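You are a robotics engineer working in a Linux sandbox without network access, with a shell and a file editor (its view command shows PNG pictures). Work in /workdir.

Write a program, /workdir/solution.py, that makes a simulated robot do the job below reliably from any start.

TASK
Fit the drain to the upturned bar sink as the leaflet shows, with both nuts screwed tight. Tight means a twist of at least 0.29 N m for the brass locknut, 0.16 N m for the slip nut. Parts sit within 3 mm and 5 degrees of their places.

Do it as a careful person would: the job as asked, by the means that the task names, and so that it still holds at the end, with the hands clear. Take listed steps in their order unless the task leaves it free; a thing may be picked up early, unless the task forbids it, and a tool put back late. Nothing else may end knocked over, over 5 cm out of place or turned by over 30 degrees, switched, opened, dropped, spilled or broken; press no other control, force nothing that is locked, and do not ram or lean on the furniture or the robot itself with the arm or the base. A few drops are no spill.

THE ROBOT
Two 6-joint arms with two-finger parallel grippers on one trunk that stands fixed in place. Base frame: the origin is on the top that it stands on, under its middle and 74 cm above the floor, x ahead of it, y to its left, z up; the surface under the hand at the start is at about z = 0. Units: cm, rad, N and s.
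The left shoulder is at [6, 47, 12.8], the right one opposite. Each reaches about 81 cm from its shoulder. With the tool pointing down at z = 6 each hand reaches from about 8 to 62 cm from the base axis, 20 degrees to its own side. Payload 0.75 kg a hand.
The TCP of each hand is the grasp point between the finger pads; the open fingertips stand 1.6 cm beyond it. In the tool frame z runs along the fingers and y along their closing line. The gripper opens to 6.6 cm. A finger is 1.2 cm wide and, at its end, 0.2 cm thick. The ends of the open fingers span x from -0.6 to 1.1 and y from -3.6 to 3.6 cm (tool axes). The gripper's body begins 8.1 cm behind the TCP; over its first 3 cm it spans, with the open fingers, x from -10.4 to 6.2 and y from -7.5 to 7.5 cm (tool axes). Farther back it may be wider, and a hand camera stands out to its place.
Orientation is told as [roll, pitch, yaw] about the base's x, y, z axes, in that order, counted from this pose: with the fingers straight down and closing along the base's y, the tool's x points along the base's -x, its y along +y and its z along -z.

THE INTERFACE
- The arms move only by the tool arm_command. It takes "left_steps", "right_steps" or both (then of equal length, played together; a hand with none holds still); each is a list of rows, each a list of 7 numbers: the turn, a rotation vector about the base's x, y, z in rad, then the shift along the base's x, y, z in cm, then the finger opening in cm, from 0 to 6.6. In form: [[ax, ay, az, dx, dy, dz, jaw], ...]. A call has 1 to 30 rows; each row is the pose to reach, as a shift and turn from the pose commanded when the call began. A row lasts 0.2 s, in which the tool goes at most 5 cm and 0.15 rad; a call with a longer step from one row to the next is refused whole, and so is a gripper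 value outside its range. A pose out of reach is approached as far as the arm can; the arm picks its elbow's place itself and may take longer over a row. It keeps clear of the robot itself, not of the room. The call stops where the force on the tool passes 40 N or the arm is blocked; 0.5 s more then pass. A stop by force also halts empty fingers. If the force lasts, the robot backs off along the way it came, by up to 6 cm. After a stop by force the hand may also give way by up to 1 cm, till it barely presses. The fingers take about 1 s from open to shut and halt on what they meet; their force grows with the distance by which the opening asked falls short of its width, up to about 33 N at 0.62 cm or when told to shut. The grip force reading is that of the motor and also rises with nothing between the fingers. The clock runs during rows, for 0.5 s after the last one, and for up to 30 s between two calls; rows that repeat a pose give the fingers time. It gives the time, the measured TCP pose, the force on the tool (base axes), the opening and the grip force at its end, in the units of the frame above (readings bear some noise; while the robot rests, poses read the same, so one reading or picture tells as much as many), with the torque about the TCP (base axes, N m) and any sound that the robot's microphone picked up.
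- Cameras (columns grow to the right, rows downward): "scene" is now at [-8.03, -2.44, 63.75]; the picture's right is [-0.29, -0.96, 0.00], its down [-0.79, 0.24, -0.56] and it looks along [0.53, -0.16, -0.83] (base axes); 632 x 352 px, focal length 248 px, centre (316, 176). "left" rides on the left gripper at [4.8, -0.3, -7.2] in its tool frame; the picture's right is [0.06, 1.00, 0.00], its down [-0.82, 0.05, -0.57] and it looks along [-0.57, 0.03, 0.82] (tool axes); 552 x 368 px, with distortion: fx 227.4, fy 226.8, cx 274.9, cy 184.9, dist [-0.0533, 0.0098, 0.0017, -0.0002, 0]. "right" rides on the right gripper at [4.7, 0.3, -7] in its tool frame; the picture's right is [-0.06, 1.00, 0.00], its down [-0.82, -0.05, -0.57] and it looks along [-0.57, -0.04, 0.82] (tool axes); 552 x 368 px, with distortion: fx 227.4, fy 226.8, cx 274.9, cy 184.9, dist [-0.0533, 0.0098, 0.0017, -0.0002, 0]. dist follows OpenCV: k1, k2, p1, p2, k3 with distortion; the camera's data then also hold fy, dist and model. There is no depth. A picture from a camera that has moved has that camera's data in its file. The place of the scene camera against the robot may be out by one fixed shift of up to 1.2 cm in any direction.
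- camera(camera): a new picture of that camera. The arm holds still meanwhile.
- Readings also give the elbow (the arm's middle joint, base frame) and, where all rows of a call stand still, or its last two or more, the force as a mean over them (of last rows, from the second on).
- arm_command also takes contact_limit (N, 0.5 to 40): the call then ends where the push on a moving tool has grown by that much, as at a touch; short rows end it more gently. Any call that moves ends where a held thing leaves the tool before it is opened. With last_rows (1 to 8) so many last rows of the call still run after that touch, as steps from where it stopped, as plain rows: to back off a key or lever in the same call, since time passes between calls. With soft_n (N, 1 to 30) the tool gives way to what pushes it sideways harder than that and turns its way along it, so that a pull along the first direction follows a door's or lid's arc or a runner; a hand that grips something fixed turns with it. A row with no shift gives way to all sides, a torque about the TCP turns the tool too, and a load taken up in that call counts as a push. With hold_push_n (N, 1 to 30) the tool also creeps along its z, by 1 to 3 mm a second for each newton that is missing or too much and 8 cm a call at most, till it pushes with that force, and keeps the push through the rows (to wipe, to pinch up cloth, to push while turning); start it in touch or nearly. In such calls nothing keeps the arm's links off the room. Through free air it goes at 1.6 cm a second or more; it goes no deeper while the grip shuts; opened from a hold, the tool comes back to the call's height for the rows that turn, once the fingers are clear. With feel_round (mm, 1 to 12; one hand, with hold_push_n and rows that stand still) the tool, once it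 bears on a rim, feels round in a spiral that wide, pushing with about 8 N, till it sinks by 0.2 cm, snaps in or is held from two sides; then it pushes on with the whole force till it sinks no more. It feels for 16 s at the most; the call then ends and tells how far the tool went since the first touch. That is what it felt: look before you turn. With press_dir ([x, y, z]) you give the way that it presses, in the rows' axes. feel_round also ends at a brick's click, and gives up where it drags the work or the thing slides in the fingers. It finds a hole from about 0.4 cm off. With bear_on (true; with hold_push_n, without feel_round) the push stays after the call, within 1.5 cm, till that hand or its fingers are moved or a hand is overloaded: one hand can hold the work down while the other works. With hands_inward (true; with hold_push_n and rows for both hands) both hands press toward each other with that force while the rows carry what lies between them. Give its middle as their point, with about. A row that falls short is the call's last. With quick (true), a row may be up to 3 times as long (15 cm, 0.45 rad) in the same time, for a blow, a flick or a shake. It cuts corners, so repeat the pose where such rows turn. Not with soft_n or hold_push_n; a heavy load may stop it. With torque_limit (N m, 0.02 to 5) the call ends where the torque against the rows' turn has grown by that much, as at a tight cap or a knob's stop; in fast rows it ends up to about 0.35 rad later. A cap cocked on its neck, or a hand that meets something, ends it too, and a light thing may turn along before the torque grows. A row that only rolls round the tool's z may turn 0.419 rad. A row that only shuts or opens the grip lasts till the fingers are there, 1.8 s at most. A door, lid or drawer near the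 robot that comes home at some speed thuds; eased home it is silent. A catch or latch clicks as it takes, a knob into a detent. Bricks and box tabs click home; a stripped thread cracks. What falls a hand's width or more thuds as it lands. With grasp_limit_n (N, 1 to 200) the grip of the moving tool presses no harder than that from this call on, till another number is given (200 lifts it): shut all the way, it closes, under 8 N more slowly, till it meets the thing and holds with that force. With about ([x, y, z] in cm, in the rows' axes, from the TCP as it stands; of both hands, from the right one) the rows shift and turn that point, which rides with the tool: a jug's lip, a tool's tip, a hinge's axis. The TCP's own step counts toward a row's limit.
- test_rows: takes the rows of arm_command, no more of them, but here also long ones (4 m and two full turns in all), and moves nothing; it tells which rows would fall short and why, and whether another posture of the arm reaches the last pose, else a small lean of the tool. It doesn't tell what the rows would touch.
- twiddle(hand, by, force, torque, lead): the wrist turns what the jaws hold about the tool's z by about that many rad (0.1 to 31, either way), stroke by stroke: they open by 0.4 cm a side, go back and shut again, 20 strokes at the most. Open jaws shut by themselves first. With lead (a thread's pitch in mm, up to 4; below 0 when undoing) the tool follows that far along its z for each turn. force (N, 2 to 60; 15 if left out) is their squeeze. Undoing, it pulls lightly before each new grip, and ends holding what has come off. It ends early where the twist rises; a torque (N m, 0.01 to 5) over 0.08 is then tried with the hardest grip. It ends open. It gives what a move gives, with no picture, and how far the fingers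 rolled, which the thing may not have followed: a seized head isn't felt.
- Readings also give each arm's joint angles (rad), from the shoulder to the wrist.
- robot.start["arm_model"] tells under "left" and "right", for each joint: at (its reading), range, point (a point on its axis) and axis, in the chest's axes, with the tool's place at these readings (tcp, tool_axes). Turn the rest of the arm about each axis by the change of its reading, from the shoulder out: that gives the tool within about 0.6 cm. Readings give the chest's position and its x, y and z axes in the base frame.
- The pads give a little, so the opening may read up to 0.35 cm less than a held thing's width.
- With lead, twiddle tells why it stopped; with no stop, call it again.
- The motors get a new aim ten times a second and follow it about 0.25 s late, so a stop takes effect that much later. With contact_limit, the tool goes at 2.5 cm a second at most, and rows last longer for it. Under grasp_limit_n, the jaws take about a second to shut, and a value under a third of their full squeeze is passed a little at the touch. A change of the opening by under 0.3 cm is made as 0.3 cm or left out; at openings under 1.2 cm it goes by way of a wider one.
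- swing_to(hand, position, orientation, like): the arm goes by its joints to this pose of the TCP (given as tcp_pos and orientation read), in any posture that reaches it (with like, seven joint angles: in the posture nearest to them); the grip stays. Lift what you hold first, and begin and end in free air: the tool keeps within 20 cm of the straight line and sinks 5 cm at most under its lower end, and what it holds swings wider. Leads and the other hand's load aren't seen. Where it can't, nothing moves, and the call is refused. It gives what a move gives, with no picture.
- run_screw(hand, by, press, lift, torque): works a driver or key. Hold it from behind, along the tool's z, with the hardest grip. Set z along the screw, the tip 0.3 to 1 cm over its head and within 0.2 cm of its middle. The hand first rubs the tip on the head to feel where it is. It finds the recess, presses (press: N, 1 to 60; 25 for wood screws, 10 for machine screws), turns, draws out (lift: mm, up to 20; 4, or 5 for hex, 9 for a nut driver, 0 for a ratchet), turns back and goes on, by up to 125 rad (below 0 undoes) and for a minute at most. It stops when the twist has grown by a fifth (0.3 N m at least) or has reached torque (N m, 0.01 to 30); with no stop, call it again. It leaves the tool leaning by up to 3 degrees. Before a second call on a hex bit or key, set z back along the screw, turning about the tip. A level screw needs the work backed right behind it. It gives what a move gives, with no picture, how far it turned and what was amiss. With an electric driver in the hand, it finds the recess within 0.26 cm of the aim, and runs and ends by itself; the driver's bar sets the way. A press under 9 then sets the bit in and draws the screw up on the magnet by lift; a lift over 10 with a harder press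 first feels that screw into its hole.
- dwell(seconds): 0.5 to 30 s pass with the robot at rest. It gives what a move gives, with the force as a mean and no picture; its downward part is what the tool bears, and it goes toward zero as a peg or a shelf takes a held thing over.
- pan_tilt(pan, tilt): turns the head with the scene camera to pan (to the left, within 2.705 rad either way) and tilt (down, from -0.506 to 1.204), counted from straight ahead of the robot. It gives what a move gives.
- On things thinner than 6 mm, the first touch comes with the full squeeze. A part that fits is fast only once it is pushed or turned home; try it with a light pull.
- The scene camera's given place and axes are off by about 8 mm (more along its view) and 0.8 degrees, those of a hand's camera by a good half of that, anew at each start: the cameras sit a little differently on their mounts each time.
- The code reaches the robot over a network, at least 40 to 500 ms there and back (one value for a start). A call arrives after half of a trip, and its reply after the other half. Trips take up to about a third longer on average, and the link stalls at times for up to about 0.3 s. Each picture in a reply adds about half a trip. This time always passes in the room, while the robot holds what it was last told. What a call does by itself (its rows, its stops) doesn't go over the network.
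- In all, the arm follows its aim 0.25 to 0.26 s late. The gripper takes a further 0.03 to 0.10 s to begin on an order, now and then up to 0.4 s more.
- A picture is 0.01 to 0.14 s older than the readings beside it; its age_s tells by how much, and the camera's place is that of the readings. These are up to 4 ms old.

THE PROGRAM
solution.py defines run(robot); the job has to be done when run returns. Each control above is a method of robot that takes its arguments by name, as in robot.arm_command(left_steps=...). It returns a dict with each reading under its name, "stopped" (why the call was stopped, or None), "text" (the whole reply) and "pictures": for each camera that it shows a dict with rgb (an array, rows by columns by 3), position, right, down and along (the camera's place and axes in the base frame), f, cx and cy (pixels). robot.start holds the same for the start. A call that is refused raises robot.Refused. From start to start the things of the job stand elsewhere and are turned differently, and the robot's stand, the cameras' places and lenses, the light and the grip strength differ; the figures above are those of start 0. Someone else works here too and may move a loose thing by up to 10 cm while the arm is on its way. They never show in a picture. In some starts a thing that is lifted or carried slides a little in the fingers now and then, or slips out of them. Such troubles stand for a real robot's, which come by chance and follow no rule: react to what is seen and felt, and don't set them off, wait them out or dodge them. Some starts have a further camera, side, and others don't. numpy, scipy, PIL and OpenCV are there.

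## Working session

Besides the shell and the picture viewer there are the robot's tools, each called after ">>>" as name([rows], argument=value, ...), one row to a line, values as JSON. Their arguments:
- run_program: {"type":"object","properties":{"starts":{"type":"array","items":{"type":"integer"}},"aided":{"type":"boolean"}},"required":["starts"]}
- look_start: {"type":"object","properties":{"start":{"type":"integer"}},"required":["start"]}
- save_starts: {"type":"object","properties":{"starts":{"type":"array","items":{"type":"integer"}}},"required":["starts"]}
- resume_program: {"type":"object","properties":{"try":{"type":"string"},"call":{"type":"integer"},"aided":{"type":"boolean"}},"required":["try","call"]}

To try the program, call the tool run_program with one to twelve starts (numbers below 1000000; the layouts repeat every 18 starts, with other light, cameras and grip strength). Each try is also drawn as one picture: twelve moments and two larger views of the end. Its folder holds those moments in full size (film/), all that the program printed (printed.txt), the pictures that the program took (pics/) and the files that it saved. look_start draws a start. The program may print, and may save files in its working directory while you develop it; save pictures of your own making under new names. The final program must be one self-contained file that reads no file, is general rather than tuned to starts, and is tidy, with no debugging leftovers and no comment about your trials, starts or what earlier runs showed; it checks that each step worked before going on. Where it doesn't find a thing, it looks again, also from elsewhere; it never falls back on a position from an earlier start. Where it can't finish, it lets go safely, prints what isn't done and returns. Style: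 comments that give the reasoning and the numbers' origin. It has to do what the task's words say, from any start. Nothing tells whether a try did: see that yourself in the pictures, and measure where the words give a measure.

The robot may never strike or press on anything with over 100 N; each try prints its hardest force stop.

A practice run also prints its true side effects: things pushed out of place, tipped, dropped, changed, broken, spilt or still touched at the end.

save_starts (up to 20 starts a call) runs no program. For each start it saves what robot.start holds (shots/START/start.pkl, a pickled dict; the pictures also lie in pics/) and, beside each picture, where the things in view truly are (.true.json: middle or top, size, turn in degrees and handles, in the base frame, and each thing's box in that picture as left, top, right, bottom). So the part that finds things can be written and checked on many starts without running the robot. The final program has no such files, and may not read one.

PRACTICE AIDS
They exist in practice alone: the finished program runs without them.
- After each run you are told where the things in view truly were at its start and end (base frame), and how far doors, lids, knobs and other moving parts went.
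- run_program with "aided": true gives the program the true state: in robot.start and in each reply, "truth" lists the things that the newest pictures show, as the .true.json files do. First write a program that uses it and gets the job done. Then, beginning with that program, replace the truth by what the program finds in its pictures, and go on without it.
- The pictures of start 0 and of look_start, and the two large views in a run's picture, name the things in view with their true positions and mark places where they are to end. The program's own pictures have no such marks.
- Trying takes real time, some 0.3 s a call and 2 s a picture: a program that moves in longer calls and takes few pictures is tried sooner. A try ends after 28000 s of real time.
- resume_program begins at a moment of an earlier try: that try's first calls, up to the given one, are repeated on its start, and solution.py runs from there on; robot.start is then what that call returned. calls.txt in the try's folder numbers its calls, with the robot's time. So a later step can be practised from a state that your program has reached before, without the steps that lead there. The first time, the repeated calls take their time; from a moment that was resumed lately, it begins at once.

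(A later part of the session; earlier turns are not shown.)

```bash
cd /workdir; cat src/b_see.py
```

```text
# -------------------------------------------------------------------- shapes

class Shape:
    """A body of revolution: its outline as (radius, height), counter-clockwise.

    rims and walls name the corners and the sides (by their first corner) that
    show as edges; rest is the height of what it lies on when laid out; stands are
    the tilts at which it can lie on the bare table, as far as they look different.
    """
    CELL = 0.02

    def __init__(self, name, outline, rims, walls=(), colour=None, rest=0.0, stands=(0,)):
        self.name, self.rims, self.walls, self.colour = name, rims, walls, colour
        self.rest, self.stands, self.outline = rest, stands, np.array(outline, float)
        self.hull = np.vstack([revolve(corner, np.arange(16) * np.pi / 8) for corner in self.outline])
        self.radius, self.top = self.outline.max(0)
        self.floor = self.outline[:, 1].min() - 0.1
        self.middle = Z * np.mean(self.outline[list(rims), 1])
        cells = np.round((self.outline - [0, self.floor]) / self.CELL).astype(np.int32)
        section = np.zeros(cells.max(0)[::-1] + 6, np.uint8)
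        cv2.fillPoly(section, [cells], 1)
        self.section = cv2.erode(section, np.ones((3, 3), np.uint8)) > 0
        self.sides = np.roll(self.outline, -1, 0) - self.outline
        self.least_quality = 0.62 if colour else 0.45
        self.two_ended = np.pi in stands
        # From this far the camera has all of it between the fingers.
        self.close_up = 22 if self.radius > 5 else 15

    def stances(self, azimuths):
        """The poses in which the shape can lie on the table, with its middle over the origin."""
        turns = [tipped(azimuth, angle) for angle in self.stands for azimuth in (azimuths if angle % np.pi else [0])]
        return [pose(turn, -turn @ self.middle * [1, 1, 0] - Z * (self.hull @ turn[2]).min()) for turn in turns]

    def reverse(self, frame):
        """The pose that fills the same room, end for end."""
        return frame @ pose(spin(Y * np.pi), Z * self.top)

    def shows(self, points, eye):
        """Which points (in the shape's own axes) the body leaves open to the eye."""
        ways = (eye - points) / length(eye - points)[:, None]
        # Only rays through the ball round the body are followed, from where they may enter it.
        centre, ball = Z * (self.top + self.floor) / 2, np.hypot(self.radius, (self.top - self.floor) / 2)
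        nearest = ((centre - points) * ways).sum(1)
        near = (length(points + nearest[:, None] * ways - centre) < ball) & (nearest > -ball)
        steps = np.r_[np.arange(0.05, 1, 0.05), np.arange(1, 2 * ball, max(0.12, ball / 50))]
        steps = np.minimum(np.maximum(nearest - ball, 0)[near, None] + steps, length(eye - points)[near, None])
        probes = points[near, None] + steps[..., None] * ways[near, None]
        rows = np.clip((probes[..., 2] - self.floor) / self.CELL + 0.5, 0, self.section.shape[0] - 1)
        columns = np.minimum(length(probes[..., :2]) / self.CELL + 0.5, self.section.shape[1] - 1)
        shown = np.ones(len(points), bool)
        shown[near] = ~self.section[rows.astype(int), columns.astype(int)].any(1)
        return shown

    def edges(self, eye, focal, spacing=3.0):
        """Points on the edges that the eye sees, about spacing pixels apart, and their tangents."""
        pixel = length(eye - self.middle) / focal
        points, tangents = [], []
        for k in self.rims:
            count = int(np.clip(2 * np.pi * self.outline[k, 0] / (spacing * pixel), 14, 110))
            around = np.arange(count) * 2 * np.pi / count
            rim, tangent = revolve(self.outline[k], around), revolve((1, 0), around + np.pi / 2)
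            across = np.cross(eye - rim, tangent)
            faces = [revolve(self.sides[j], around) for j in (k - 1, k)]
            widths = np.array([(face * across).sum(1) / length(across) for face in faces])
            # A crease next to a face under 3 pixels wide melts into the edge beyond that face.
            clear = (widths[0] * widths[1] < 0) | (np.abs(widths).min(0) > 3 * pixel)
            points.append(rim[clear])
            tangents.append(tangent[clear])
        for k in self.walls:
            corner, side = self.outline[k], self.sides[k]
            cosine = (corner[0] + side[0] * (eye[2] - corner[1]) / side[1]) / max(length(eye[:2]), 1e-6)
            if abs(cosine) < 1:
                count = int(np.clip(length(side) * length(eye[:2]) / length(eye) / (spacing * pixel), 1, 30))
                along = corner + side * ((np.arange(count) + 0.5) / count)[:, None]
                for sign in (-1, 1):
                    around = np.full(count, np.arctan2(eye[1], eye[0]) + sign * np.arccos(cosine))
                    points.append(revolve(along.T, around))
                    tangents.append(revolve(side / length(side), around))
        points, tangents = np.vstack(points), np.vstack(tangents)
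        shown = self.shows(points, eye)
        return points[shown], tangents[shown]

    def patches(self, eye):
        """Points on the faces that the eye sees, and just beside the body.  Inner walls lie in shade, and are left out."""
        around = np.arange(12) * np.pi / 6
        faces = np.vstack([revolve(corner + side * share, around) for corner, side in zip(self.outline, self.sides)
                           if length(side) > 0.3 and side[1] > -0.3
                           for share in ((0.5,) if length(side) < 3 else (0.2, 0.5, 0.8))])
        beside = [revolve((radius, 0), around) for radius in (self.radius + 0.7, self.outline[:, 0].min() - 0.7)]
        if self.top > 2 * self.radius:
            flanks = np.arctan2(eye[1], eye[0]) + np.array([-1, 1]) * np.pi / 2
            beside += [revolve((self.radius + 0.7, height), flanks) for height in np.arange(1, self.top)]
        beside = np.vstack(beside)
        return faces[self.shows(faces, eye)], beside[self.shows(beside, eye)]


def revolve(point, around):
    radius, height = point
    return np.stack([radius * np.cos(around), radius * np.sin(around), height + 0 * around], 1)


# Outlines measured from close pictures.  The strainer's heights count from its top.
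GASKET = Shape("rubber gasket", [(4.4, 0), (5.6, 0), (5.6, 0.4), (4.4, 0.4)], range(4), colour="black", rest=1.6)
RING = Shape("friction ring", [(4.4, 0), (5.6, 0), (5.6, 0.2), (4.4, 0.2)], range(4), colour="red", rest=1.6)
CUP = Shape("pressure cup", [(4.5, 0), (5.5, 0), (5.5, 0.27), (4.75, 0.27), (4.75, 2.07), (2.85, 3.9), (2.85, 5.2),
                             (2.45, 5.2), (2.45, 3.87), (4.5, 1.8)], (1, 2, 4, 5, 6, 7, 8), (3, 4, 5), "steel",
            stands=(0, 2.13, np.pi))
LOCKNUT = Shape("locknut", [(2.5, 0), (2.95, 0), (2.95, 1.1), (2.5, 1.1)], range(4), (1,), "brass", stands=(0, 1.57))
WASHER = Shape("sealing washer", [(1.18, 0), (1.45, 0), (1.55, 0.7), (2.05, 0.7), (2.05, 0.95), (1.55, 0.95),
                                  (1.42, 1.65), (1.18, 1.65)], (0, 3, 4, 6, 7), colour="blue", stands=(0, 0.8))
TAILPIECE = Shape("tailpiece", [(1.6, 0), (2.05, 0), (2.05, 0.2), (1.9, 0.2), (1.89, 7.78), (1.75, 8), (1.58, 8)],
                  (0, 1, 4, 6), (3,), "white", stands=(0, 1.59, np.pi))
SLIP_NUT = Shape("slip nut", [(2.2, 0), (2.6, 0), (2.51, 1.6), (1.96, 1.6), (1.96, 1.3), (2.2, 1.3)], range(4),
                 colour="white", stands=(0, 1.57, np.pi))
STRAINER = Shape("strainer", [(0, -8.8), (4.25, -8.8), (4.23, -6.94), (4.16, -6.55), (2.32, -4.88), (2.35, -1.87),
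                              (2.1, -1.57), (2.09, -0.17), (2.01, 0), (1.66, 0), (1.65, -1.77), (0, -1.77)],
                 (2, 3, 4, 8, 9), (1, 4, 6), rest=19.96)
# The bowl is square; as something that hides other things, a drum of its mean width will do.
BOWL = Shape("sink", [(0, -20), (12, -20), (11, -8.9), (0, -8.9)], (2,))
PARTS = (GASKET, RING, CUP, LOCKNUT, WASHER, TAILPIECE, SLIP_NUT)


# ------------------------------------------------------------------ pictures

# Straight edges of one finger's outline, in tool axes with y counted from the jaw's
# half opening; the side on which the finger lies; how many points to try on each.
FINGER_EDGES = (((0.872, 0.012, 1.616), (0.152, 0.004, 1.610), -1, 6),
                ((-0.048, -0.010, 1.767), (-2.230, 0.590, -4.307), -1, 30),
                ((0.924, 0.277, 1.422), (1.738, 2.011, -2.609), 1, 20),
                ((1.765, 0.797, -5.125), (0.695, 0.762, -5.129), 1, 12),
                ((1.068, 0.585, -4.323), (1.791, 0.618, -5.086), -1, 8))
FINGER_OUTLINE = np.array([(-2.6, 0.68, -5.3), (-1.3, 0.34, -1.8), (0, 0, 1.62), (0.95, 0, 1.62), (0.95, 0.22, 1.62),
                           (1.85, 2.1, -2.8)])


def sample(image, pixels, how=cv2.INTER_LINEAR):
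    flat = np.reshape(pixels, (-1, 2)).astype(np.float32)
    values = [cv2.remap(image, flat[None, k:k + 30000], None, how, borderMode=cv2.BORDER_CONSTANT)[0]
              for k in range(0, len(flat), 30000)]
    return np.concatenate(values or [[]]).reshape(pixels.shape[:-1] + image.shape[2:])


def peak(values, index):
    """How far a parabola through a sampled peak puts it beside its sample."""
    rows = np.arange(len(index))
    before, at, after = values[rows, index - 1], values[rows, index], values[rows, index + 1]
    return np.clip(0.5 * (before - after) / np.minimum(before - 2 * at + after, -1e-6), -0.5, 0.5)


def ramp(values, low, high):
    return np.clip((values - low) / (high - low), 0, 1)


class View:
    """One picture of a hand's camera."""

    def __init__(self, arm, picture):
        self.arm, self.sightings, self.blockers = arm, {}, []
        arm.told_mounts.append(inverse(arm.read_pose()) @ told_pose(picture))
        self.angles = arm.unchain(told_pose(picture) @ inverse(squared_up(np.mean(arm.told_mounts, 0))))
        self.opening = float(arm.reading("opening"))
        self.focal = np.array([picture["f"], picture.get("fy", picture["f"])], np.float32)
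        self.centre = np.array([picture["cx"], picture["cy"]], np.float32)
        self.dist = np.array(picture.get("dist", np.zeros(5)), np.float32)
        self.image = cv2.GaussianBlur(picture["rgb"].astype(np.float32), (0, 0), 0.6)

    @property
    def camera(self):
        return self.arm.tool_at(self.angles) @ self.arm.mount

    def project(self, points):
        """Pixels of points in camera axes; far beside the picture for what the lens cannot see."""
        depth = np.maximum(points[..., 2], 1e-3)
        x, y = points[..., 0] / depth, points[..., 1] / depth
        square = np.minimum(x * x + y * y, 4)
        k1, k2, p1, p2, k3 = self.dist
        bulge = 1 + square * (k1 + square * (k2 + square * k3))
        warp = np.stack([2 * p1 * x * y + p2 * (square + 2 * x * x), p1 * (square + 2 * y * y) + 2 * p2 * x * y], -1)
        flat = np.stack([x, y], -1) * bulge[..., None] + warp * (square < 4)[..., None]
        return np.clip(flat * self.focal + self.centre, -5000, 5000)

    def normals(self, points, tangents):
        along = self.project(points + 0.02 * tangents) - self.project(points)
        return along[..., ::-1] * [1, -1] / (length(along)[..., None] + 1e-9)

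    def prepare(self):
        """Blank out the fingers, and work out the edges' direction at every pixel."""
        height, width = self.image.shape[:2]
        free = np.ones((height, width), np.uint8)
        for sign in (-1, 1):
            outline = (FINGER_OUTLINE + Y * self.opening / 2) * [1, sign, 1]
            pixels = self.project(carry(inverse(self.arm.mount), outline))
            border = self.centre[0] + sign * 2 * width
            corners = [(border, pixels[-1, 1]), (border, 2 * height), (pixels[0, 0], 2 * height)]
            cv2.fillPoly(free, [np.round(np.vstack([pixels, corners])).astype(np.int32)], 0)
        self.free = cv2.erode(free, np.ones((9, 9), np.uint8), borderValue=0).astype(np.float32)
        across, down = (cv2.Sobel(self.image, cv2.CV_32F, *way) / 8 for way in ((1, 0), (0, 1)))
        xx, yy, xy = ((a * b).mean(2) for a, b in ((across, across), (down, down), (across, down)))
        # Twice the gradient's angle, so that dark on light and light on dark count alike;
        # its length fades under some 3 grey levels a pixel, which is the grain's size.
        self.grain = np.dstack([xx - yy, 2 * xy]) / (xx + yy + 9)[..., None] * self.free[..., None]
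        self.colours = self.judge_colours()

    def forget(self):
        """Keep the sightings, and free the memory of the picture."""
        self.image = self.free = self.grain = self.colours = None

    def edge_score(self, pixels, normals):
        """For each row of pixels: how well edges with these normals run there, from 0 to about 1."""
        doubled = np.stack([normals[..., 0]**2 - normals[..., 1]**2, 2 * normals[..., 0] * normals[..., 1]], -1)
        seen = sample(self.free, pixels).sum(-1)
        return (sample(self.grain, pixels) * doubled).sum((-1, -2)) / np.maximum(seen, 0.55 * pixels.shape[-2])

    def in_sight(self, points, but=None):
        """Which points (camera axes) neither the fingers nor the known things hide."""
        shown = sample(self.free, self.project(points)) > 0.99
        for shape, frame in self.blockers:
            if shape is not but:
                own = inverse(frame)
                shown[shown] = shape.shows(carry(own, points[shown]), own[:3, 3])
        return shown

    def template(self, shape, guess, spacing=3.0):
        """The edge points and tangents of a shape that should show (camera axes), and their share of all."""
        points, tangents = shape.edges(inverse(guess)[:3, 3], self.focal[0], spacing)
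        shown = self.in_sight(carry(guess, points), shape)
        return carry(guess, points[shown]), tangents[shown] @ guess[:3, :3].T, shown.mean()

    def best_shift(self, shape, guess, shifts):
        """The shift (camera axes) that lays a shape's outline best on the edges.  Gives the pose and its score."""
        points, tangents, _ = self.template(shape, guess, 4.5)
        if len(points) < 8:
            return guess, 0.0
        normals = self.normals(points, tangents)
        scores = np.concatenate([self.edge_score(self.project((points + some[:, None]).astype(np.float32)), normals)
                                 for some in np.array_split(shifts, 1 + len(shifts) // 400)])
        return moved(guess, shifts[scores.argmax()]), scores.max()

    def slide(self, shape, guess, sideways, deep):
        """The best place for a shape within so many cm across and along the line of sight."""
        middle = carry(guess, shape.middle)
        sight = middle / length(middle)
        right = np.cross(Y, sight) / length(np.cross(Y, sight))
        # Steps that shift the outline by 1.5 pixels, sideways or by its change of size.
        step = 1.5 * length(middle) / self.focal[0]
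        across, along = steps_within(sideways, step), steps_within(deep, step * length(middle) / shape.radius)
        return self.best_shift(shape, guess, lattice(across, across, along) @ [right, np.cross(sight, right), sight])

    def find_edges(self, pixels, normals, reach):
        """Along each normal, the nearest strong edge: its distance and strength (0: none)."""
        steps = np.arange(-reach - 1.5, reach + 1.6, 0.5)
        beside = normals[:, ::-1] * [1, -1]
        lines = pixels[:, None] + steps[:, None] * normals[:, None]
        profile = np.mean([sample(self.image, lines + side * beside[:, None], cv2.INTER_CUBIC)
                           for side in (-1.2, 0, 1.2)], 0)
        slope = length(profile[:, 2:] - profile[:, :-2]) / np.sqrt(3)
        inner = slope[:, 1:-1]
        merit = ((inner >= slope[:, :-2]) & (inner > slope[:, 2:]) & (inner > 1.8)) * np.sqrt(inner) \
            * np.exp(-(steps[2:-2] / reach)**2)
        best = merit.argmax(1) + 1
        return steps[best + 1] + 0.5 * peak(slope, best), slope[np.arange(len(best)), best] * (merit.max(1) > 0)

    def fit(self, shape, guess, tilt_doubt=0.04, shift_doubt=2 * np.eye(3)):
        """Draw a shape's outline onto the picture's edges.  Gives a Sighting, or None.

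        The doubts tell how far the guess may be off: about the shape's x and y, and along three directions.
        """
        found = guess
        prior = np.linalg.inv(block_diag(shift_doubt @ shift_doubt.T, np.eye(2) * np.square(tilt_doubt)))
        for reach in (3.5, 2.5, 2, 1.5):
            points, tangents, share = self.template(shape, found)
            if len(points) < 16 or share < 0.15:
                return None
            own, pixels, normals = carry(inverse(found), points), self.project(points), self.normals(points, tangents)
            distance, strength = self.find_edges(pixels, normals, reach)
            aims = (pixels * normals).sum(1) + distance

            def misses(frame):
                return (self.project(carry(frame, own)) * normals).sum(1) - aims
            for _ in range(3):
                miss = misses(found)
                slopes = np.stack([misses(nudged(found, shape, step)) - miss for step in 1e-4 * np.eye(5)], 1) / 1e-4
                # Neighbouring points share their errors, so each counts as if 0.8 pixels off.
                weights = np.minimum(strength / 10, 1) / (1 + (3 * miss / reach)**2) / 0.8**2
                firmness = slopes.T @ (slopes * weights[:, None]) + prior
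                pull = slopes.T @ (weights * miss) + prior @ difference(guess, found, shape)
                found = nudged(found, shape, -np.linalg.solve(firmness, pull))
        quality = np.mean((np.abs(miss) < 0.8) & (strength > 0))
        return Sighting(shape, found, np.linalg.inv(firmness), quality, share, self.focal[0])

    def find(self, shape, guess, reach, tilt_doubt=0.04):
        """A shape within so many cm of a guess, if its outline is there, and its colour too where that is faint."""
        if reach > length(carry(guess, shape.middle)) / self.focal[0]:
            guess = self.slide(shape, guess, reach, reach)[0]
        sighting = self.fit(shape, guess, tilt_doubt)
        if sighting is None or sighting.quality < shape.least_quality:
            return None
        if shape.colour and sighting.quality < 0.85:
            body = carry(sighting.frame, shape.patches(inverse(sighting.frame)[:3, 3])[0])
            body = body[self.in_sight(body, shape)]
            if len(body) and sample(self.colours[shape.colour], self.project(body)).mean() < 0.15:
                return None
        return sighting

    def find_tipped(self, shape, guess, reach, most=0.3):
        """As find, for a shape that may also have tipped by up to so many rad."""
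        found = [self.find(shape, guess, reach, 0.12)]
        if not found[0] or found[0].quality < 0.8:
            tips = np.vstack([revolve((size, 0), np.arange(count) * 2 * np.pi / count)
                              for size, count in ((0.13, 6), (0.3, 10), (0.5, 14), (0.7, 18)) if size <= most])
            slid = [self.slide(shape, nudged(guess, shape, np.r_[0, 0, 0, tip[:2]]), reach, reach) for tip in tips]
            found += [self.find(shape, each, 0, 0.12) for each, _ in sorted(slid, key=lambda each: -each[1])[:4]]
        return max(filter(None, found), key=lambda sighting: sighting.quality, default=None)

    def find_held(self, shape, held, gripped_turn):
        """A part between the jaws, which mostly slides along the pads, and seldom swivels about their closing line."""
        to_camera = inverse(self.arm.mount)
        # Swivels count from the tilt with which it was gripped, so that the fits' errors cannot add up.
        guess = to_camera @ pose(gripped_turn, carry(held, shape.middle) - gripped_turn @ shape.middle)
        shifts = lattice(steps_within(1.2, 0.08), 0, steps_within(1.2, 0.08)) @ to_camera[:3, :3].T

        def fitted(start, tilt_doubt):
            return self.fit(shape, start, tilt_doubt, to_camera[:3, :3] * [0.5, 0.06, 0.5])

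        def credit(sighting):
            # Of two outlines that fit about as well, the one that has moved less is the likelier.
            if sighting is None:
                return 0
            step = difference(guess, sighting.frame, shape)
            return sighting.quality - 0.07 * length(step[:3]) - min(length(step[3:]), 0.15)
        best = max(fitted(guess, 0.008), fitted(to_camera @ held, 0.015), key=credit)
        for swivel in (0, 0.12, -0.12, 0.25, -0.25):
            start = self.best_shift(shape, nudged(guess, shape, np.r_[0, 0, 0, 0, swivel]), shifts)[0]
            best = max(best, fitted(start, 0.025 if swivel else 0.008), key=credit)
            if credit(best) > 0.7:
                break
        if credit(best) < 0.45:
            best = max(best, self.find_tipped(shape, guess, 1.6), key=credit)
        return best if best and best.quality > 0.45 else None

    def judge_colours(self):
        """How much each pixel is like each part's colour, judged against the table's own."""
        logs = np.log(cv2.GaussianBlur(self.image, (0, 0), 0.5) + 8)
        tones = np.dstack([logs[..., 0] - logs[..., 1], logs[..., 1] - logs[..., 2], logs[..., 1]])
        red, yellow, _ = tones.transpose(2, 0, 1)
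        brown = (self.free > 0) & (np.abs(red - 0.3) < 0.16) & (np.abs(yellow - 0.25) < 0.2)
        if brown.mean() > 0.15:
            self.arm.table_tone = np.median(tones[brown], 0)
        red, yellow, light = (tones - np.float32(self.arm.table_tone)).transpose(2, 0, 1)
        plain = ramp(red, -0.1, -0.18) * ramp(red, -0.6, -0.45) * ramp(yellow, 0.15, 0.0)
        # Polished brass turns nearly white where it mirrors a lamp.
        glare = np.maximum(ramp(light, 0.3, 0.5) * ramp(yellow, -0.25, -0.15), ramp(self.image[..., 0], 200, 235))
        brass = np.maximum(ramp(yellow, 0.15, 0.4) * ramp(red, 0.35, 0.2), 0.7 * glare)
        return {"red": ramp(red, 0.12, 0.28), "blue": ramp(red + yellow, -0.75, -1.1), "brass": brass, "steel": plain,
                "white": plain * ramp(light, -0.2, 0.15), "black": ramp(light, -0.15, -0.35) * ramp(red, -0.03, -0.1),
                "table": ramp(light, 0.35, 0.15) * ramp(np.hypot(red, yellow), 0.18, 0.1)}

    def search(self, shape, places, stance):
        """Try a shape in one stance at all these places.  Gives the likeliest Sightings."""
        to_camera = inverse(self.camera)
        eye, middles = self.camera[:3, 3], places + carry(stance, shape.middle)
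        places = places[(sample(self.free, self.project(carry(to_camera, middles))) > 0) & (length(middles - eye) < 70)]
        bands = 4 * np.round(np.c_[length((eye - places)[:, :2]), eye[2] - places[:, 2]] / 4)
        turns = Rotation.from_rotvec(np.arctan2(*(eye - places)[:, 1::-1].T)[:, None] * Z).as_matrix()
        scores = np.zeros(len(places))
        # Should the light falsify its colour, it still stands out from the table; that counts for less.
        masks = np.dstack([self.colours[shape.colour or "steel"], 0.55 * (1 - self.colours["table"])]) * self.free[..., None]
        # Turned to face the camera, the shape looks the same from all places that are equally far from under it.
        for away, below in np.unique(bands, axis=0):
            chosen = np.flatnonzero((bands == (away, below)).all(1))
            own_eye = carry(inverse(stance), [away + 0.1, 0, below])
            axes = (to_camera[:3, :3] @ turns[chosen]).transpose(0, 2, 1)

            def placed(points):
                return carry(stance, points) @ axes + carry(to_camera, places[chosen])[:, None]
            if shape.colour:
                body, beside = (sample(masks, self.project(placed(points))).sum(1) / max(len(points), 1)
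                                for points in shape.patches(own_eye))
                scores[chosen] = (body - beside).max(1)
            else:
                points, tangents = shape.edges(own_eye, self.focal[0], 7)
                normals = self.normals(placed(points), tangents @ stance[:3, :3].T @ axes)
                scores[chosen] = self.edge_score(self.project(placed(points)), normals)
        results = []
        while len(places) and scores.max() > 0.25 and len(results) < 3:
            best = scores.argmax()
            guess = to_camera @ pose(turns[best], places[best]) @ stance
            guess, score = self.slide(shape, guess, 0.7, 0.06 * length(guess[:3, 3]))
            sighting = self.fit(shape, guess, 0.15 if tilt(stance) else 0.04)
            if sighting:
                sighting.merit = score * sighting.quality * scores[best] * min(1, sighting.share / 0.55)
            results.append(sighting)
            scores[length(places - places[best]) < shape.radius] = 0
        return list(filter(None, results))


def steps_within(reach, step):
    count = min(int(np.ceil(reach / step)), 14)
    return np.linspace(-reach, reach, 2 * count + 1)


def lattice(*axes):
    return np.reshape(np.meshgrid(*axes), (len(axes), -1)).T


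def nudged(frame, shape, step):
    """A shape's pose, shifted in the outer axes and tilted about its own middle."""
    turn = frame[:3, :3] @ spin([step[3], step[4], 0])
    return pose(turn, carry(frame, shape.middle) + step[:3] - turn @ shape.middle)


def difference(first, second, shape):
    """The step of nudged() that leads from one pose to another; a turn about the axis is no step."""
    axis = first[:3, :3].T @ second[:3, 2]
    return np.r_[carry(second, shape.middle) - carry(first, shape.middle), -axis[1], axis[0]]


def stray(first, second, shape):
    """How far a shape's points move from one pose to another, at the most."""
    step = difference(first, second, shape)
    return length(step[:3]) + length(step[3:]) * max(shape.radius, shape.top / 2)


class Sighting:
    """A shape's pose in a camera's axes, and the covariance of the steps of nudged()."""

    def __init__(self, shape, frame, spread, quality, share, focal):
        self.shape, self.frame, self.quality, self.share = shape, frame, quality, share
        middle = carry(frame, shape.middle)
        pixel = length(middle) / focal
        # Blur and shine shift a whole outline by some 0.2 pixels, however many points it has.
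        bias = 0.2 * pixel / shape.radius
        self.spread = spread + np.diag([(0.2 * pixel)**2] * 3 + [(2 * bias)**2] * 2)
        self.spread[:3, :3] += np.outer(middle, middle) * bias**2
        # Where glare wipes out much of an outline, the rest may have caught on the wrong edges.
        self.spread *= 1 + (max(0.85 - quality, 0) / 0.12)**2


def measure_mount(views):
    """The camera's true seat on the hand, from where the open fingers show.

    Gives the change from the told mount, and its covariance.
    """
    view = views[0]
    # The fingers are dark and stay put while all else changes, so the mean shows them alone.
    image = np.mean([each.image.max(2) for each in views], 0)
    points, tangents, signs = [], [], []
    for first, last, side, count in FINGER_EDGES:
        for sign in (-1, 1):
            points.append((np.linspace(first, last, count) + Y * OPEN / 2) * [1, sign, 1])
            tangents += [np.subtract(last, first) * [1, sign, 1] / length(np.subtract(last, first))] * count
            signs += [side * sign] * count
    points, tangents, signs = np.vstack(points), np.array(tangents), np.array(signs)
    told = view.arm.told_mounts[0]

    def pixels_at(change):
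        return view.project(carry(inverse(remount(told, change)), points))

    def normals_at(change):
        mount = remount(told, change)
        return signs[:, None] * view.normals(carry(inverse(mount), points), tangents @ mount[:3, :3])
    logs = np.log(image + 20)
    change = np.zeros(6)
    for reach, blur in ((1.4, 4.0), (0.25, 1.5)):
        soft = cv2.GaussianBlur(logs, (0, 0), blur)
        slope = np.dstack([cv2.Sobel(soft, cv2.CV_32F, 1, 0), cv2.Sobel(soft, cv2.CV_32F, 0, 1)]) * blur
        axis = np.linspace(-reach, reach, 21)
        shifts = change[3:] + lattice(axis, axis, axis)
        pixels = view.project((points - told[:3, 3] - shifts[:, None]) @ told[:3, :3])
        change[3:] = shifts[np.tanh((sample(slope, pixels) * normals_at(change)).sum(2)).sum(1).argmax()]
    prior = np.diag(np.r_[DOUBT[CAM_TURN], DOUBT[CAM_SHIFT]]**-2)
    for reach in (6, 5, 4, 3, 2, 2):
        pixels, normals = pixels_at(change), normals_at(change)
        steps = np.arange(-reach - 1.5, reach + 1.6, 0.5)
        profile = sample(image, pixels[:, None] + steps[:, None] * normals[:, None], cv2.INTER_CUBIC)
        slope = profile[:, 2:] - profile[:, :-2]
        best = slope[:, 1:-1].argmax(1) + 1
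        aims = (pixels * normals).sum(1) + steps[best + 1] + 0.5 * peak(slope, best)
        usable = (slope.max(1) > 3) & (np.abs(pixels - view.centre) < view.centre - 12).all(1)
        for _ in range(3):
            miss = (pixels_at(change) * normals).sum(1) - aims
            slopes = np.stack([(pixels_at(change + step) * normals).sum(1) - aims - miss
                               for step in 1e-5 * np.eye(6)], 1) / 1e-5
            weights = usable / (1 + (4 * miss / reach)**2)
            firmness = slopes.T @ (slopes * weights[:, None]) + prior
            change -= np.linalg.solve(firmness, slopes.T @ (weights * miss) + prior @ change)
    if np.sum(usable & (np.abs(miss) < 1)) < 50:
        raise Trouble(f"the {view.arm.side} camera does not show the fingers")
    return change, np.linalg.inv(firmness) + np.diag([0.001] * 3 + [0.04, 0.02, 0.03])**2
```

```bash
cd /workdir; cat src/c_world.py src/d_room.py
```

```text
# --------------------------------------------------------------------- world

# How much of an arm's error changes from picture to picture: the joints buzz by an encoder step.
JITTER = np.r_[[6e-4] * 6, [0] * 12, [7e-4] * 3, [0.015] * 3]


class Mark:
    """A shape at one place, for as long as nobody moves it.  It stands upright unless it has fallen."""

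    def __init__(self, shape, place, doubt, turn=None):
        self.shape, self.doubt, self.there = shape, np.array(doubt, float), True
        self.first, self.place = np.array(place, float), np.array(place, float)
        self.fallen = turn is not None
        # However it has rolled, its y axis is taken to be level.
        self.turn = tipped(np.arctan2(turn[1, 2], turn[0, 2]), tilt(turn)) if self.fallen else np.eye(3)

    @property
    def frame(self):
        return pose(self.turn, self.place)

    @property
    def top(self):
        return carry(self.frame, self.shape.hull)[:, 2].max()

    @property
    def drum(self):
        """The upright drum round it, as an obstacle."""
        middle = carry(self.frame, self.shape.middle)
        return block(middle, self.top, length((carry(self.frame, self.shape.hull) - middle)[:, :2]).max())


class World:
    """All sightings, and the arms' errors and the marks' places that explain them best."""

    def __init__(self, arms):
        self.arms, self.views, self.marks = arms, [], []
        self.start = {arm: np.zeros(len(DOUBT)) for arm in arms}
        self.doubt = {arm: np.diag(DOUBT**2) for arm in arms}
        self.adjust()

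    def seat_camera(self, views):
        arm = views[0].arm
        mount = slice(CAM_TURN.start, CAM_SHIFT.stop)
        self.start[arm][mount], self.doubt[arm][mount, mount] = measure_mount(views)
        arm.error[mount] = self.start[arm][mount]

    def add(self, shape, place, doubt, turn=None):
        """Note a shape's new place.  Its old mark still serves the older pictures."""
        self.remove(shape)
        self.marks.append(Mark(shape, place, doubt, turn))
        self.spread = block_diag(self.spread, np.diag(np.square(doubt)))
        return self.marks[-1]

    def remove(self, shape):
        for mark in self.marks:
            mark.there &= mark.shape is not shape

    @property
    def things(self):
        return {mark.shape: mark for mark in self.marks if mark.there}

    def motions(self, view):
        """How each of the arm's errors turns and shifts the camera, in base axes."""
        arm, stand = view.arm, view.arm.stand()
        tool, places, axes = arm.chain(arm.true_angles(view.angles))
        tool, places, axes = stand @ tool, carry(stand, places), axes @ stand[:3, :3].T
        camera, own = tool @ arm.mount, tool[:3, :3].T
        turns, shifts = np.zeros((2, len(DOUBT), 3))
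        turns[OFFSET], shifts[OFFSET] = axes, np.cross(places, axes)
        levers = arm.levers(view.angles)[:, None]
        turns[FLEX], shifts[FLEX] = levers * turns[OFFSET], levers * shifts[OFFSET]
        shifts[STAND] = np.eye(3)
        turns[TIP], shifts[TIP] = np.eye(3), np.cross(places[0], np.eye(3))
        turns[CAM_TURN], shifts[CAM_TURN] = own, np.cross(camera[:3, 3], own)
        shifts[CAM_SHIFT] = own
        return camera, turns, shifts

    def slopes(self, view, motions, mark, frame):
        """How a sighting's five numbers change with all the unknowns, and with one picture's jitter."""
        camera, turns, shifts = motions
        tilts = np.cross(Z, turns) @ camera[:3, :3] @ frame[:3, :3]
        own = np.c_[-(np.cross(turns, mark.place + mark.shape.middle) + shifts) @ camera[:3, :3],
                    -tilts[:, 1], tilts[:, 0]].T
        whole = np.zeros((5, len(self.arms) * len(DOUBT) + 3 * len(self.marks)))
        first = self.arms.index(view.arm) * len(DOUBT)
        whole[:, first:first + len(DOUBT)] = own
        first = len(self.arms) * len(DOUBT) + 3 * self.marks.index(mark)
        whole[:3, first:first + 3] = camera[:3, :3].T
        return whole, own * JITTER

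    def adjust(self, leniencies=(12, 12)):
        """Least squares; a sighting counts half once its squared error is that many variances."""
        for leniency in leniencies:
            firmness = np.linalg.inv(block_diag(*[self.doubt[arm] for arm in self.arms],
                                                *[np.diag(mark.doubt**2) for mark in self.marks]))
            pull = firmness @ np.concatenate([arm.error - self.start[arm] for arm in self.arms]
                                             + [mark.place - mark.first for mark in self.marks])
            for view in self.views:
                if not view.sightings:
                    continue
                motions = self.motions(view)
                misses, slopes, jitters, spreads = [], [], [], []
                for mark, sighting in view.sightings.items():
                    miss = difference(sighting.frame, inverse(motions[0]) @ mark.frame, mark.shape)
                    slope, jitter = self.slopes(view, motions, mark, sighting.frame)
                    spread = sighting.spread + jitter @ jitter.T
                    sighting.strain = miss @ np.linalg.solve(spread, miss)
                    misses.append(miss), slopes.append(slope), jitters.append(jitter)
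                    spreads.append(sighting.spread + spread * sighting.strain / leniency)
                slopes, jitters = np.vstack(slopes), np.vstack(jitters)
                weighted = np.linalg.solve(block_diag(*spreads) + jitters @ jitters.T, slopes)
                firmness += slopes.T @ weighted
                pull += weighted.T @ np.concatenate(misses)
            self.spread = np.linalg.inv(firmness)
            steps = np.split(-self.spread @ pull, np.cumsum([len(DOUBT)] * len(self.arms)))
            for arm, step in zip(self.arms, steps):
                arm.error += step
            for mark, step in zip(self.marks, steps[-1].reshape(-1, 3)):
                mark.place += step

    def screen(self, view):
        """Tell a view which things may hide others from it."""
        to_camera = inverse(view.camera)
        view.blockers = [(shape, to_camera @ mark.frame) for shape, mark in self.things.items()]
        view.blockers += [(BOWL, frame) for shape, frame in view.blockers if shape is STRAINER]

    def sight(self, view, mark):
        """Find a mark in a picture, round about where it should show.  Gives a Sighting, or None."""
        motions = self.motions(view)
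        guess = inverse(motions[0]) @ mark.frame
        middle = carry(guess, mark.shape.middle)
        if length(middle) > 65 or middle[2] < 0.5 * length(middle):
            return None
        slope, jitter = self.slopes(view, motions, mark, guess)
        # The arm's model leaves about a millimetre unexplained.
        spread = slope @ self.spread @ slope.T + jitter @ jitter.T + np.diag([0.08**2] * 3 + [0.005**2] * 2)
        reach = min(2.5 * np.sqrt(np.linalg.eigvalsh(spread[:3, :3])[-1]), 2.5)
        sighting = view.find(mark.shape, guess, reach, 0.02 + np.sqrt(spread[3, 3] + spread[4, 4]))
        if sighting is None:
            return None
        miss = difference(sighting.frame, guess, mark.shape)
        return sighting if miss @ np.linalg.solve(spread + sighting.spread, miss) < 40 else None

    def sight_all(self, view):
        """Only what stands upright serves to calibrate, since only its tilt is known."""
        view.sightings = {mark: sighting for mark in self.things.values()
                          if not mark.fallen and (sighting := self.sight(view, mark))}

    def local_place(self, view, mark):
        """A mark's place for work from this picture's pose: what the picture itself shows counts most."""
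        if mark not in view.sightings:
            return mark.place.copy()
        sighting, turn = view.sightings[mark], view.camera[:3, :3]
        seen = carry(view.camera @ sighting.frame, mark.shape.middle) - mark.shape.middle
        doubt = np.diag([0.12, 0.12, 0.08])**2
        return mark.place + doubt @ np.linalg.solve(doubt + turn @ sighting.spread[:3, :3] @ turn.T, seen - mark.place)


# ---------------------------------------------------------------------- room

def block(place, top, rounding, half=(0, 0), yaw=0.0):
    """An upright obstacle: a box with round corners, or with no straight sides a drum."""
    return np.r_[place[:2], top, rounding, half, yaw]


def distance(points, blocks):
    """From each point to the nearest block; below 0 inside one."""
    x, y, top, rounding, long, wide, yaw = np.transpose(blocks)
    dx, dy = points[:, :1] - x, points[:, 1:2] - y
    along = np.abs(dx * np.cos(yaw) + dy * np.sin(yaw)) - long
    across = np.abs(dy * np.cos(yaw) - dx * np.sin(yaw)) - wide

    def beyond(first, second):
        return np.hypot(np.maximum(first, 0), np.maximum(second, 0)) + np.minimum(np.maximum(first, second), 0)
    return beyond(beyond(along, across) - rounding, points[:, 2:] - top).min(1)


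def sink_blocks(place, yaw):
    """The rim, the cleats that hold it, and the bowl."""
    return [block(place, 0.6, 0.3, (13.1, 14.5), yaw), block(place, 2.1, 0, (5, 17.3), yaw),
            block(place, 11.5, 2, (8.3, 10), yaw)]


def rack_blocks(place, yaw):
    """The bar on which a ring lies, and its two feet."""
    foot = spin(Z * yaw) @ X * 4.5
    return [block(place, 1.6, 0, (6.7, 1.7), yaw)] + [block(place + side * foot, 1.6, 0, (0.8, 3), yaw) for side in (-1, 1)]


# The arms' feet and turrets, and the foot and pole of the head.
OWN_BLOCKS = [block((6, side * 47), top, radius) for side in (-1, 1) for top, radius in ((1.6, 10.5), (17, 7.2))] \
    + [block((0, 0), 3, 4.8), block((-1, 0), 70, 3)]
# The gripper's body with its camera, as a box with its empty corners cut off.
BODY = np.array([(x, side * y, z) for z in (-8.1, -11.1) for side in (-1, 1)
                 for x, y in ((-10.4, 0), (-10.4, 3.5), (-7, 5.5), (-4, 7.5), (0, 7.5), (4, 7.5), (6.2, 3.5), (6.2, 0))]
                + [(x, y, -6.6) for x in (3, 6.8) for y in (-2.3, 2.3)] + [(x, 0, -8.1) for x in (-7, -3.5, 0)])
TIP_DEPTH = 1.61
TIP_CORNERS = np.array([(-0.6, 0, TIP_DEPTH), (1, 0, TIP_DEPTH)])


def bearing(arm, point):
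    return np.arctan2(*(point - arm.shoulder)[1::-1])


def hand_points(opening):
    """Points on the hand's outside, in tool axes.  The fingers thicken from their tips up."""
    return np.array([(x, side * min(opening / 2 + y, 7.5), TIP_DEPTH - up) for up in (0, 1, 2.5, 4.5, 7) for side in (-1, 1)
                     for x in (-0.6 - 0.28 * up, 1.1 + 0.15 * up) for y in (0, 0.3 + 0.43 * up)] + list(BODY))


def elbow_room(arm, tool, hand, blocks):
    """How near the hand and the forearm (4 cm round their middle line) come to any block."""
    joints = arm.chain(arm.unchain(tool))[1]
    spine = np.vstack([carry(tool, [-13 * Z, -17 * Z]), np.linspace(joints[4], joints[2], 7)])
    return min(distance(carry(tool, hand), blocks).min(), distance(spine, blocks).min() - 4)


def raised(arm, tool, height):
    """The pose lifted to a height; drawn in or out, and the fingers let hang, as far as the arm needs for that."""
    lifted = moved(tool, Z * max(height - tool[2, 3], 0))
    wrist = (carry(lifted, -LINKS[5]) - arm.shoulder) * [1, 1, 0]
    way, plumb = wrist / length(wrist) * np.sign(30 - length(wrist)), np.cross(Z, tool[:3, 2])
    choices = (pose(spin(plumb * share) @ lifted[:3, :3], lifted[:3, 3] + way * step)
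               for step in range(22) for share in (0, 0.5, 1))
    return next((each for each in choices if arm.ease(each) > 0.28), lifted)


def leeway(arm, route, hand, blocks):
    """The share, up to 1, that a route keeps of 0.15 rad from the joints' ends and 2.5 cm from all things."""
    tools = [arm.tool_at(angles) for first, last in zip(route, route[1:]) for angles in arm.line(first, last)[::2]]
    return min(min(1, arm.ease(tool) / 0.15, elbow_room(arm, tool, hand, blocks) / 2.5) for tool in tools)


# -------------------------------------------------------------------- grasps

# Over the top of a part: where a held part waits, and where the fingertips wait for a look.
HOVER, STAND_OFF = 2.0, 3.5
# The middle of the pads' width, in tool x.
PINCH_X = 0.25
YAWS = np.arange(-np.pi, np.pi, np.pi / 18)


class Task:
    """How a part is held, and where it goes.

    pinch is the point between the pads in the part's axes, and sunk how far the
    fingertips pass it, though never below floor; the pads meet it at width, with
    force.  Then come heights of the part's underside over the strainer's top: at
    entry it starts to slide onto base, at loose the fingers let go, and at rest it
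    stays.  A nut has a thread too: (pitch, its height when home, the twist asked).
    """

    def __init__(self, shape, pinch, sunk, floor, width, force, base, entry, loose, rest, thread=None):
        self.shape, self.pinch, self.sunk, self.floor = shape, np.array(pinch, float), sunk, floor
        self.width, self.force, self.base, self.thread = width, force, base, thread
        self.entry, self.loose, self.rest = entry, loose, rest
        self.by_wall = self.pinch[1] > 0
        self.opening = min(width + 1.4, OPEN)

    def held(self, lean, side):
        """The part's pose in tool axes, for a hand that leans so from the part's axis."""
        turn = heading(0, lean)
        tool = pose(turn, self.pinch * [1, side, 1] - turn @ [PINCH_X, 0, TIP_DEPTH - self.sunk])
        return inverse(moved(tool, Z * max(self.floor - carry(tool, TIP_CORNERS)[:, 2].min(), 0)))


# In the leaflet's order.  The rings are wider than the jaws open, so they are taken by their wall,
# and let go where the inner finger still clears the strainer's neck.
TASKS = (Task(GASKET, (0, 5, 0.2), 0.55, -1, 1.2, 12, STRAINER, 0, -3.4, -8.8),
         Task(RING, (0, 5, 0.1), 0.55, -1, 1.2, 12, STRAINER, 0, -3.4, -8.4),
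         Task(CUP, (0, 0, 4.7), 0.6, 4.05, 5.7, 20, STRAINER, 0, -8.0, -8.2),
         Task(LOCKNUT, (0, 0, 0.55), 0.6, 0, 5.95, 20, STRAINER, 0, -2.1, -2.28, (0.175, -3.0, 0.29)),
         Task(WASHER, (0, 0, 0.82), 0.35, 0.2, 4.1, 8, STRAINER, 0, -0.45, -0.7),
         Task(TAILPIECE, (0, 0, 4), 1.2, 0, 3.8, 15, WASHER, 0.95, 0.3, 0.27),
         Task(SLIP_NUT, (0, 0, 0.9), 0.6, 0.1, 5.4, 15, TAILPIECE, 8.25, 0.1, -0.06, (0.215, -0.75, 0.16)))


def tool_for(held, place, yaw):
    """The tool's pose that has a held part upright at a place."""
    return pose(spin(Z * yaw), place) @ inverse(held)


def reach_cost(ease):
    """Near its ends an arm steers badly."""
    return np.inf if ease < 0.17 else 10 * max(0.55 - ease, 0)**2


def backed(tool, height):
    """The pose drawn back along the fingers till their tips are at a height."""
    return moved(tool, tool[:3, 2] * (height - carry(tool, TIP_DEPTH * Z)[2]) / tool[2, 2])


def grasp_on(frame, held, yaw):
    return frame @ tool_for(held, 0 * Z, yaw)


def shortfall(tool, hand):
    """By how much a hand is too low for the table; a tilt that is 2 degrees out counts more farther from the tips."""
    return max((0.03 * (1 + TIP_DEPTH - hand[:, 2]) - carry(tool, hand)[:, 2]).max(), 0)


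class Planner:
    """Chooses how a part is taken, and how the hand that has it goes on."""

    def __init__(self, task, strainer, blocks):
        self.task, self.strainer, self.blocks = task, strainer, blocks
        self.hand = hand_points(task.opening)

    def delivery(self, arm, held):
        """The cost and the yaw with which an arm best brings the held part to its place."""
        lean, outward = np.pi - tilt(held), bearing(arm, self.strainer)

        def cost(yaw):
            hover, loose = (tool_for(held, self.strainer + Z * height, outward + yaw)
                            for height in (self.task.entry + HOVER, self.task.loose))
            if lean > 1.38 or distance(carry(loose, BODY), self.blocks).min() < 0.3:
                return np.inf
            # A hand that is nearly level sees the strainer badly.
            return reach_cost(min(arm.ease(hover), arm.ease(loose))) + 0.1 * yaw**2 + 20 * max(lean - 1.15, 0)**2
        return min((cost(yaw), outward + yaw) for yaw in YAWS[::2])

    def awkwardness(self, arm, tool):
        """The cost of a pose near the table, with the part in the fingers or between them."""
        if shortfall(tool, self.hand) > 0.15 or arm.ease(tool) < 0.2:
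            return np.inf
        room = elbow_room(arm, tool, self.hand, self.blocks)
        return reach_cost(arm.ease(tool)) + (np.pi - tilt(tool))**2 + 4 * max(1 - room / 4, 0)**2 if room > 1 else np.inf

    def stopover(self, arm, held):
        """The cost and the tool's pose with which the held part is best left on the table for a fresh grasp.

        The hand can turn a part by about a right angle there, so a nut that is upside down is stood on its edge.
        """
        places = lattice(np.arange(12, self.strainer[0] + 8, 2), np.arange(16, 46, 2) * np.sign(arm.shoulder[1]), 0)
        merits = np.minimum(distance(places, self.blocks), 12) - 0.5 * np.abs(length((places - arm.shoulder)[:, :2]) - 32)
        choices = []
        for stance in self.task.shape.stances(YAWS[::3]):
            frame = moved(stance, places[merits.argmax()])
            for yaw in (0, np.pi) if tilt(stance) % np.pi else YAWS[::3]:
                tool = grasp_on(frame, held, yaw)
                # A ring that hangs above the fingertips is let fall the last few millimetres.
                tool = moved(tool, Z * (0.05 if tilt(stance) else min(shortfall(tool, self.hand) + 0.05, 1)))
                cost = 2 * tilt(stance) + self.awkwardness(arm, tool)
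                if cost < np.inf and 1 < tilt(stance) < 2:
                    cost += min(self.awkwardness(arm, grasp_on(frame, self.task.held(1.1, 1), 0)), 3)
                choices.append((cost, tool))
        return min(choices, key=lambda choice: choice[0])

    def grasps(self, arm, mark, sequel):
        """All grasps on a part that clear the table, as (cost, arm, tool, yaw); the sequel's cost is part of theirs.

        The sink lies at the edge of both arms' reach, so the hand mostly has to lean
        there; since the part must stay upright, it is picked with that same lean.
        """
        # Over the sink, the forearm would pass too near what is already fitted.
        crossing = 3.0 * ((mark.place[1] - self.strainer[1]) * arm.shoulder[1] < 0)
        # Beyond the sink stands the leaflet, leaning back: the hand reaches past a part there as little as it can.
        limit = max(mark.place[0] + 3, self.strainer[0] + 12)
        for lean, side in lattice(np.arange(-31, 32) / 10, (-1, 1) if self.task.by_wall else 1):
            if abs(abs(lean) - tilt(mark.frame)) > 1.25:
                continue
            held, onward = self.task.held(lean, side), None
            for yaw in YAWS:
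                tool = grasp_on(mark.frame, held, yaw)
                # The pads reach this far down a part's side; a grasp that is raised by more would miss it.
                lift = shortfall(tool, self.hand)
                if lift > 0.8 or tilt(tool) < np.pi - 1.25 or arm.ease(tool) < 0.17:
                    continue
                onward = sequel(arm, held)[0] if onward is None else onward
                if onward == np.inf:
                    break
                points = carry(tool, self.hand)
                cost = 3 * (np.pi - tilt(tool))**2 + reach_cost(arm.ease(tool)) + 0.03 * arm.unchain(tool)[5]**2 + 3 * lift
                cost += 0.08 * max((points[:, 0] - 0.3 * points[:, 2]).max() - limit, 0)**2
                yield crossing + onward + cost, arm, moved(tool, Z * lift), yaw

    def crowding(self, arm, mark, grasp, opening):
        """The cost of the things that stand round a grasp and round the way to it."""
        # The hand is steered to a millimetre at the part, but only to a centimetre on its way.
        closest = elbow_room(arm, grasp, hand_points(opening), self.blocks)
        if closest < 0.15:
            return np.inf
        look = backed(grasp, mark.top + STAND_OFF)
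        high = raised(arm, look, self.strainer[2] + 8)
        tools = [between(look, high, share) for share in (0, 0.3, 0.6, 1)]
        room = np.array([elbow_room(arm, tool, self.hand, self.blocks) for tool in tools])
        if room.min() < 1 or min(map(arm.ease, tools)) < 0.15:
            return np.inf
        return 4 * (np.maximum(1 - np.r_[closest / 3, room / 4], 0)**2).sum() + 8 * max(0.7 - closest, 0)

    def best_grasp(self, arms, mark, sequel, failed):
        """The best way to take a part: (cost, arm, held, yaw, opening).  One that is like a failed one costs more."""
        best, task = (np.inf, None, None, None, None), self.task
        grasps = [each for arm in arms if length((mark.place - arm.shoulder)[:2]) < 80 for each in self.grasps(arm, mark, sequel)]
        for cost, arm, grasp, yaw in sorted(grasps, key=lambda each: each[0]):
            cost += sum(length(spin_of(turn @ grasp[:3, :3].T)) < 0.5 for turn in failed)
            # In a tight corner the jaws open less, and on top of a fixture the fingertips stop short.
            for opening, lift in ((task.opening, 0), (min(task.width + 0.8, OPEN), 0), (task.opening, 0.3)):
                total, tool = cost + task.opening - opening + 3 * lift, moved(grasp, Z * lift)
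                total += self.crowding(arm, mark, tool, opening) if total < best[0] else 0
                if total < best[0]:
                    best = (total, arm, inverse(tool) @ mark.frame @ pose(spin(Z * yaw)), yaw, opening)
        return best
```

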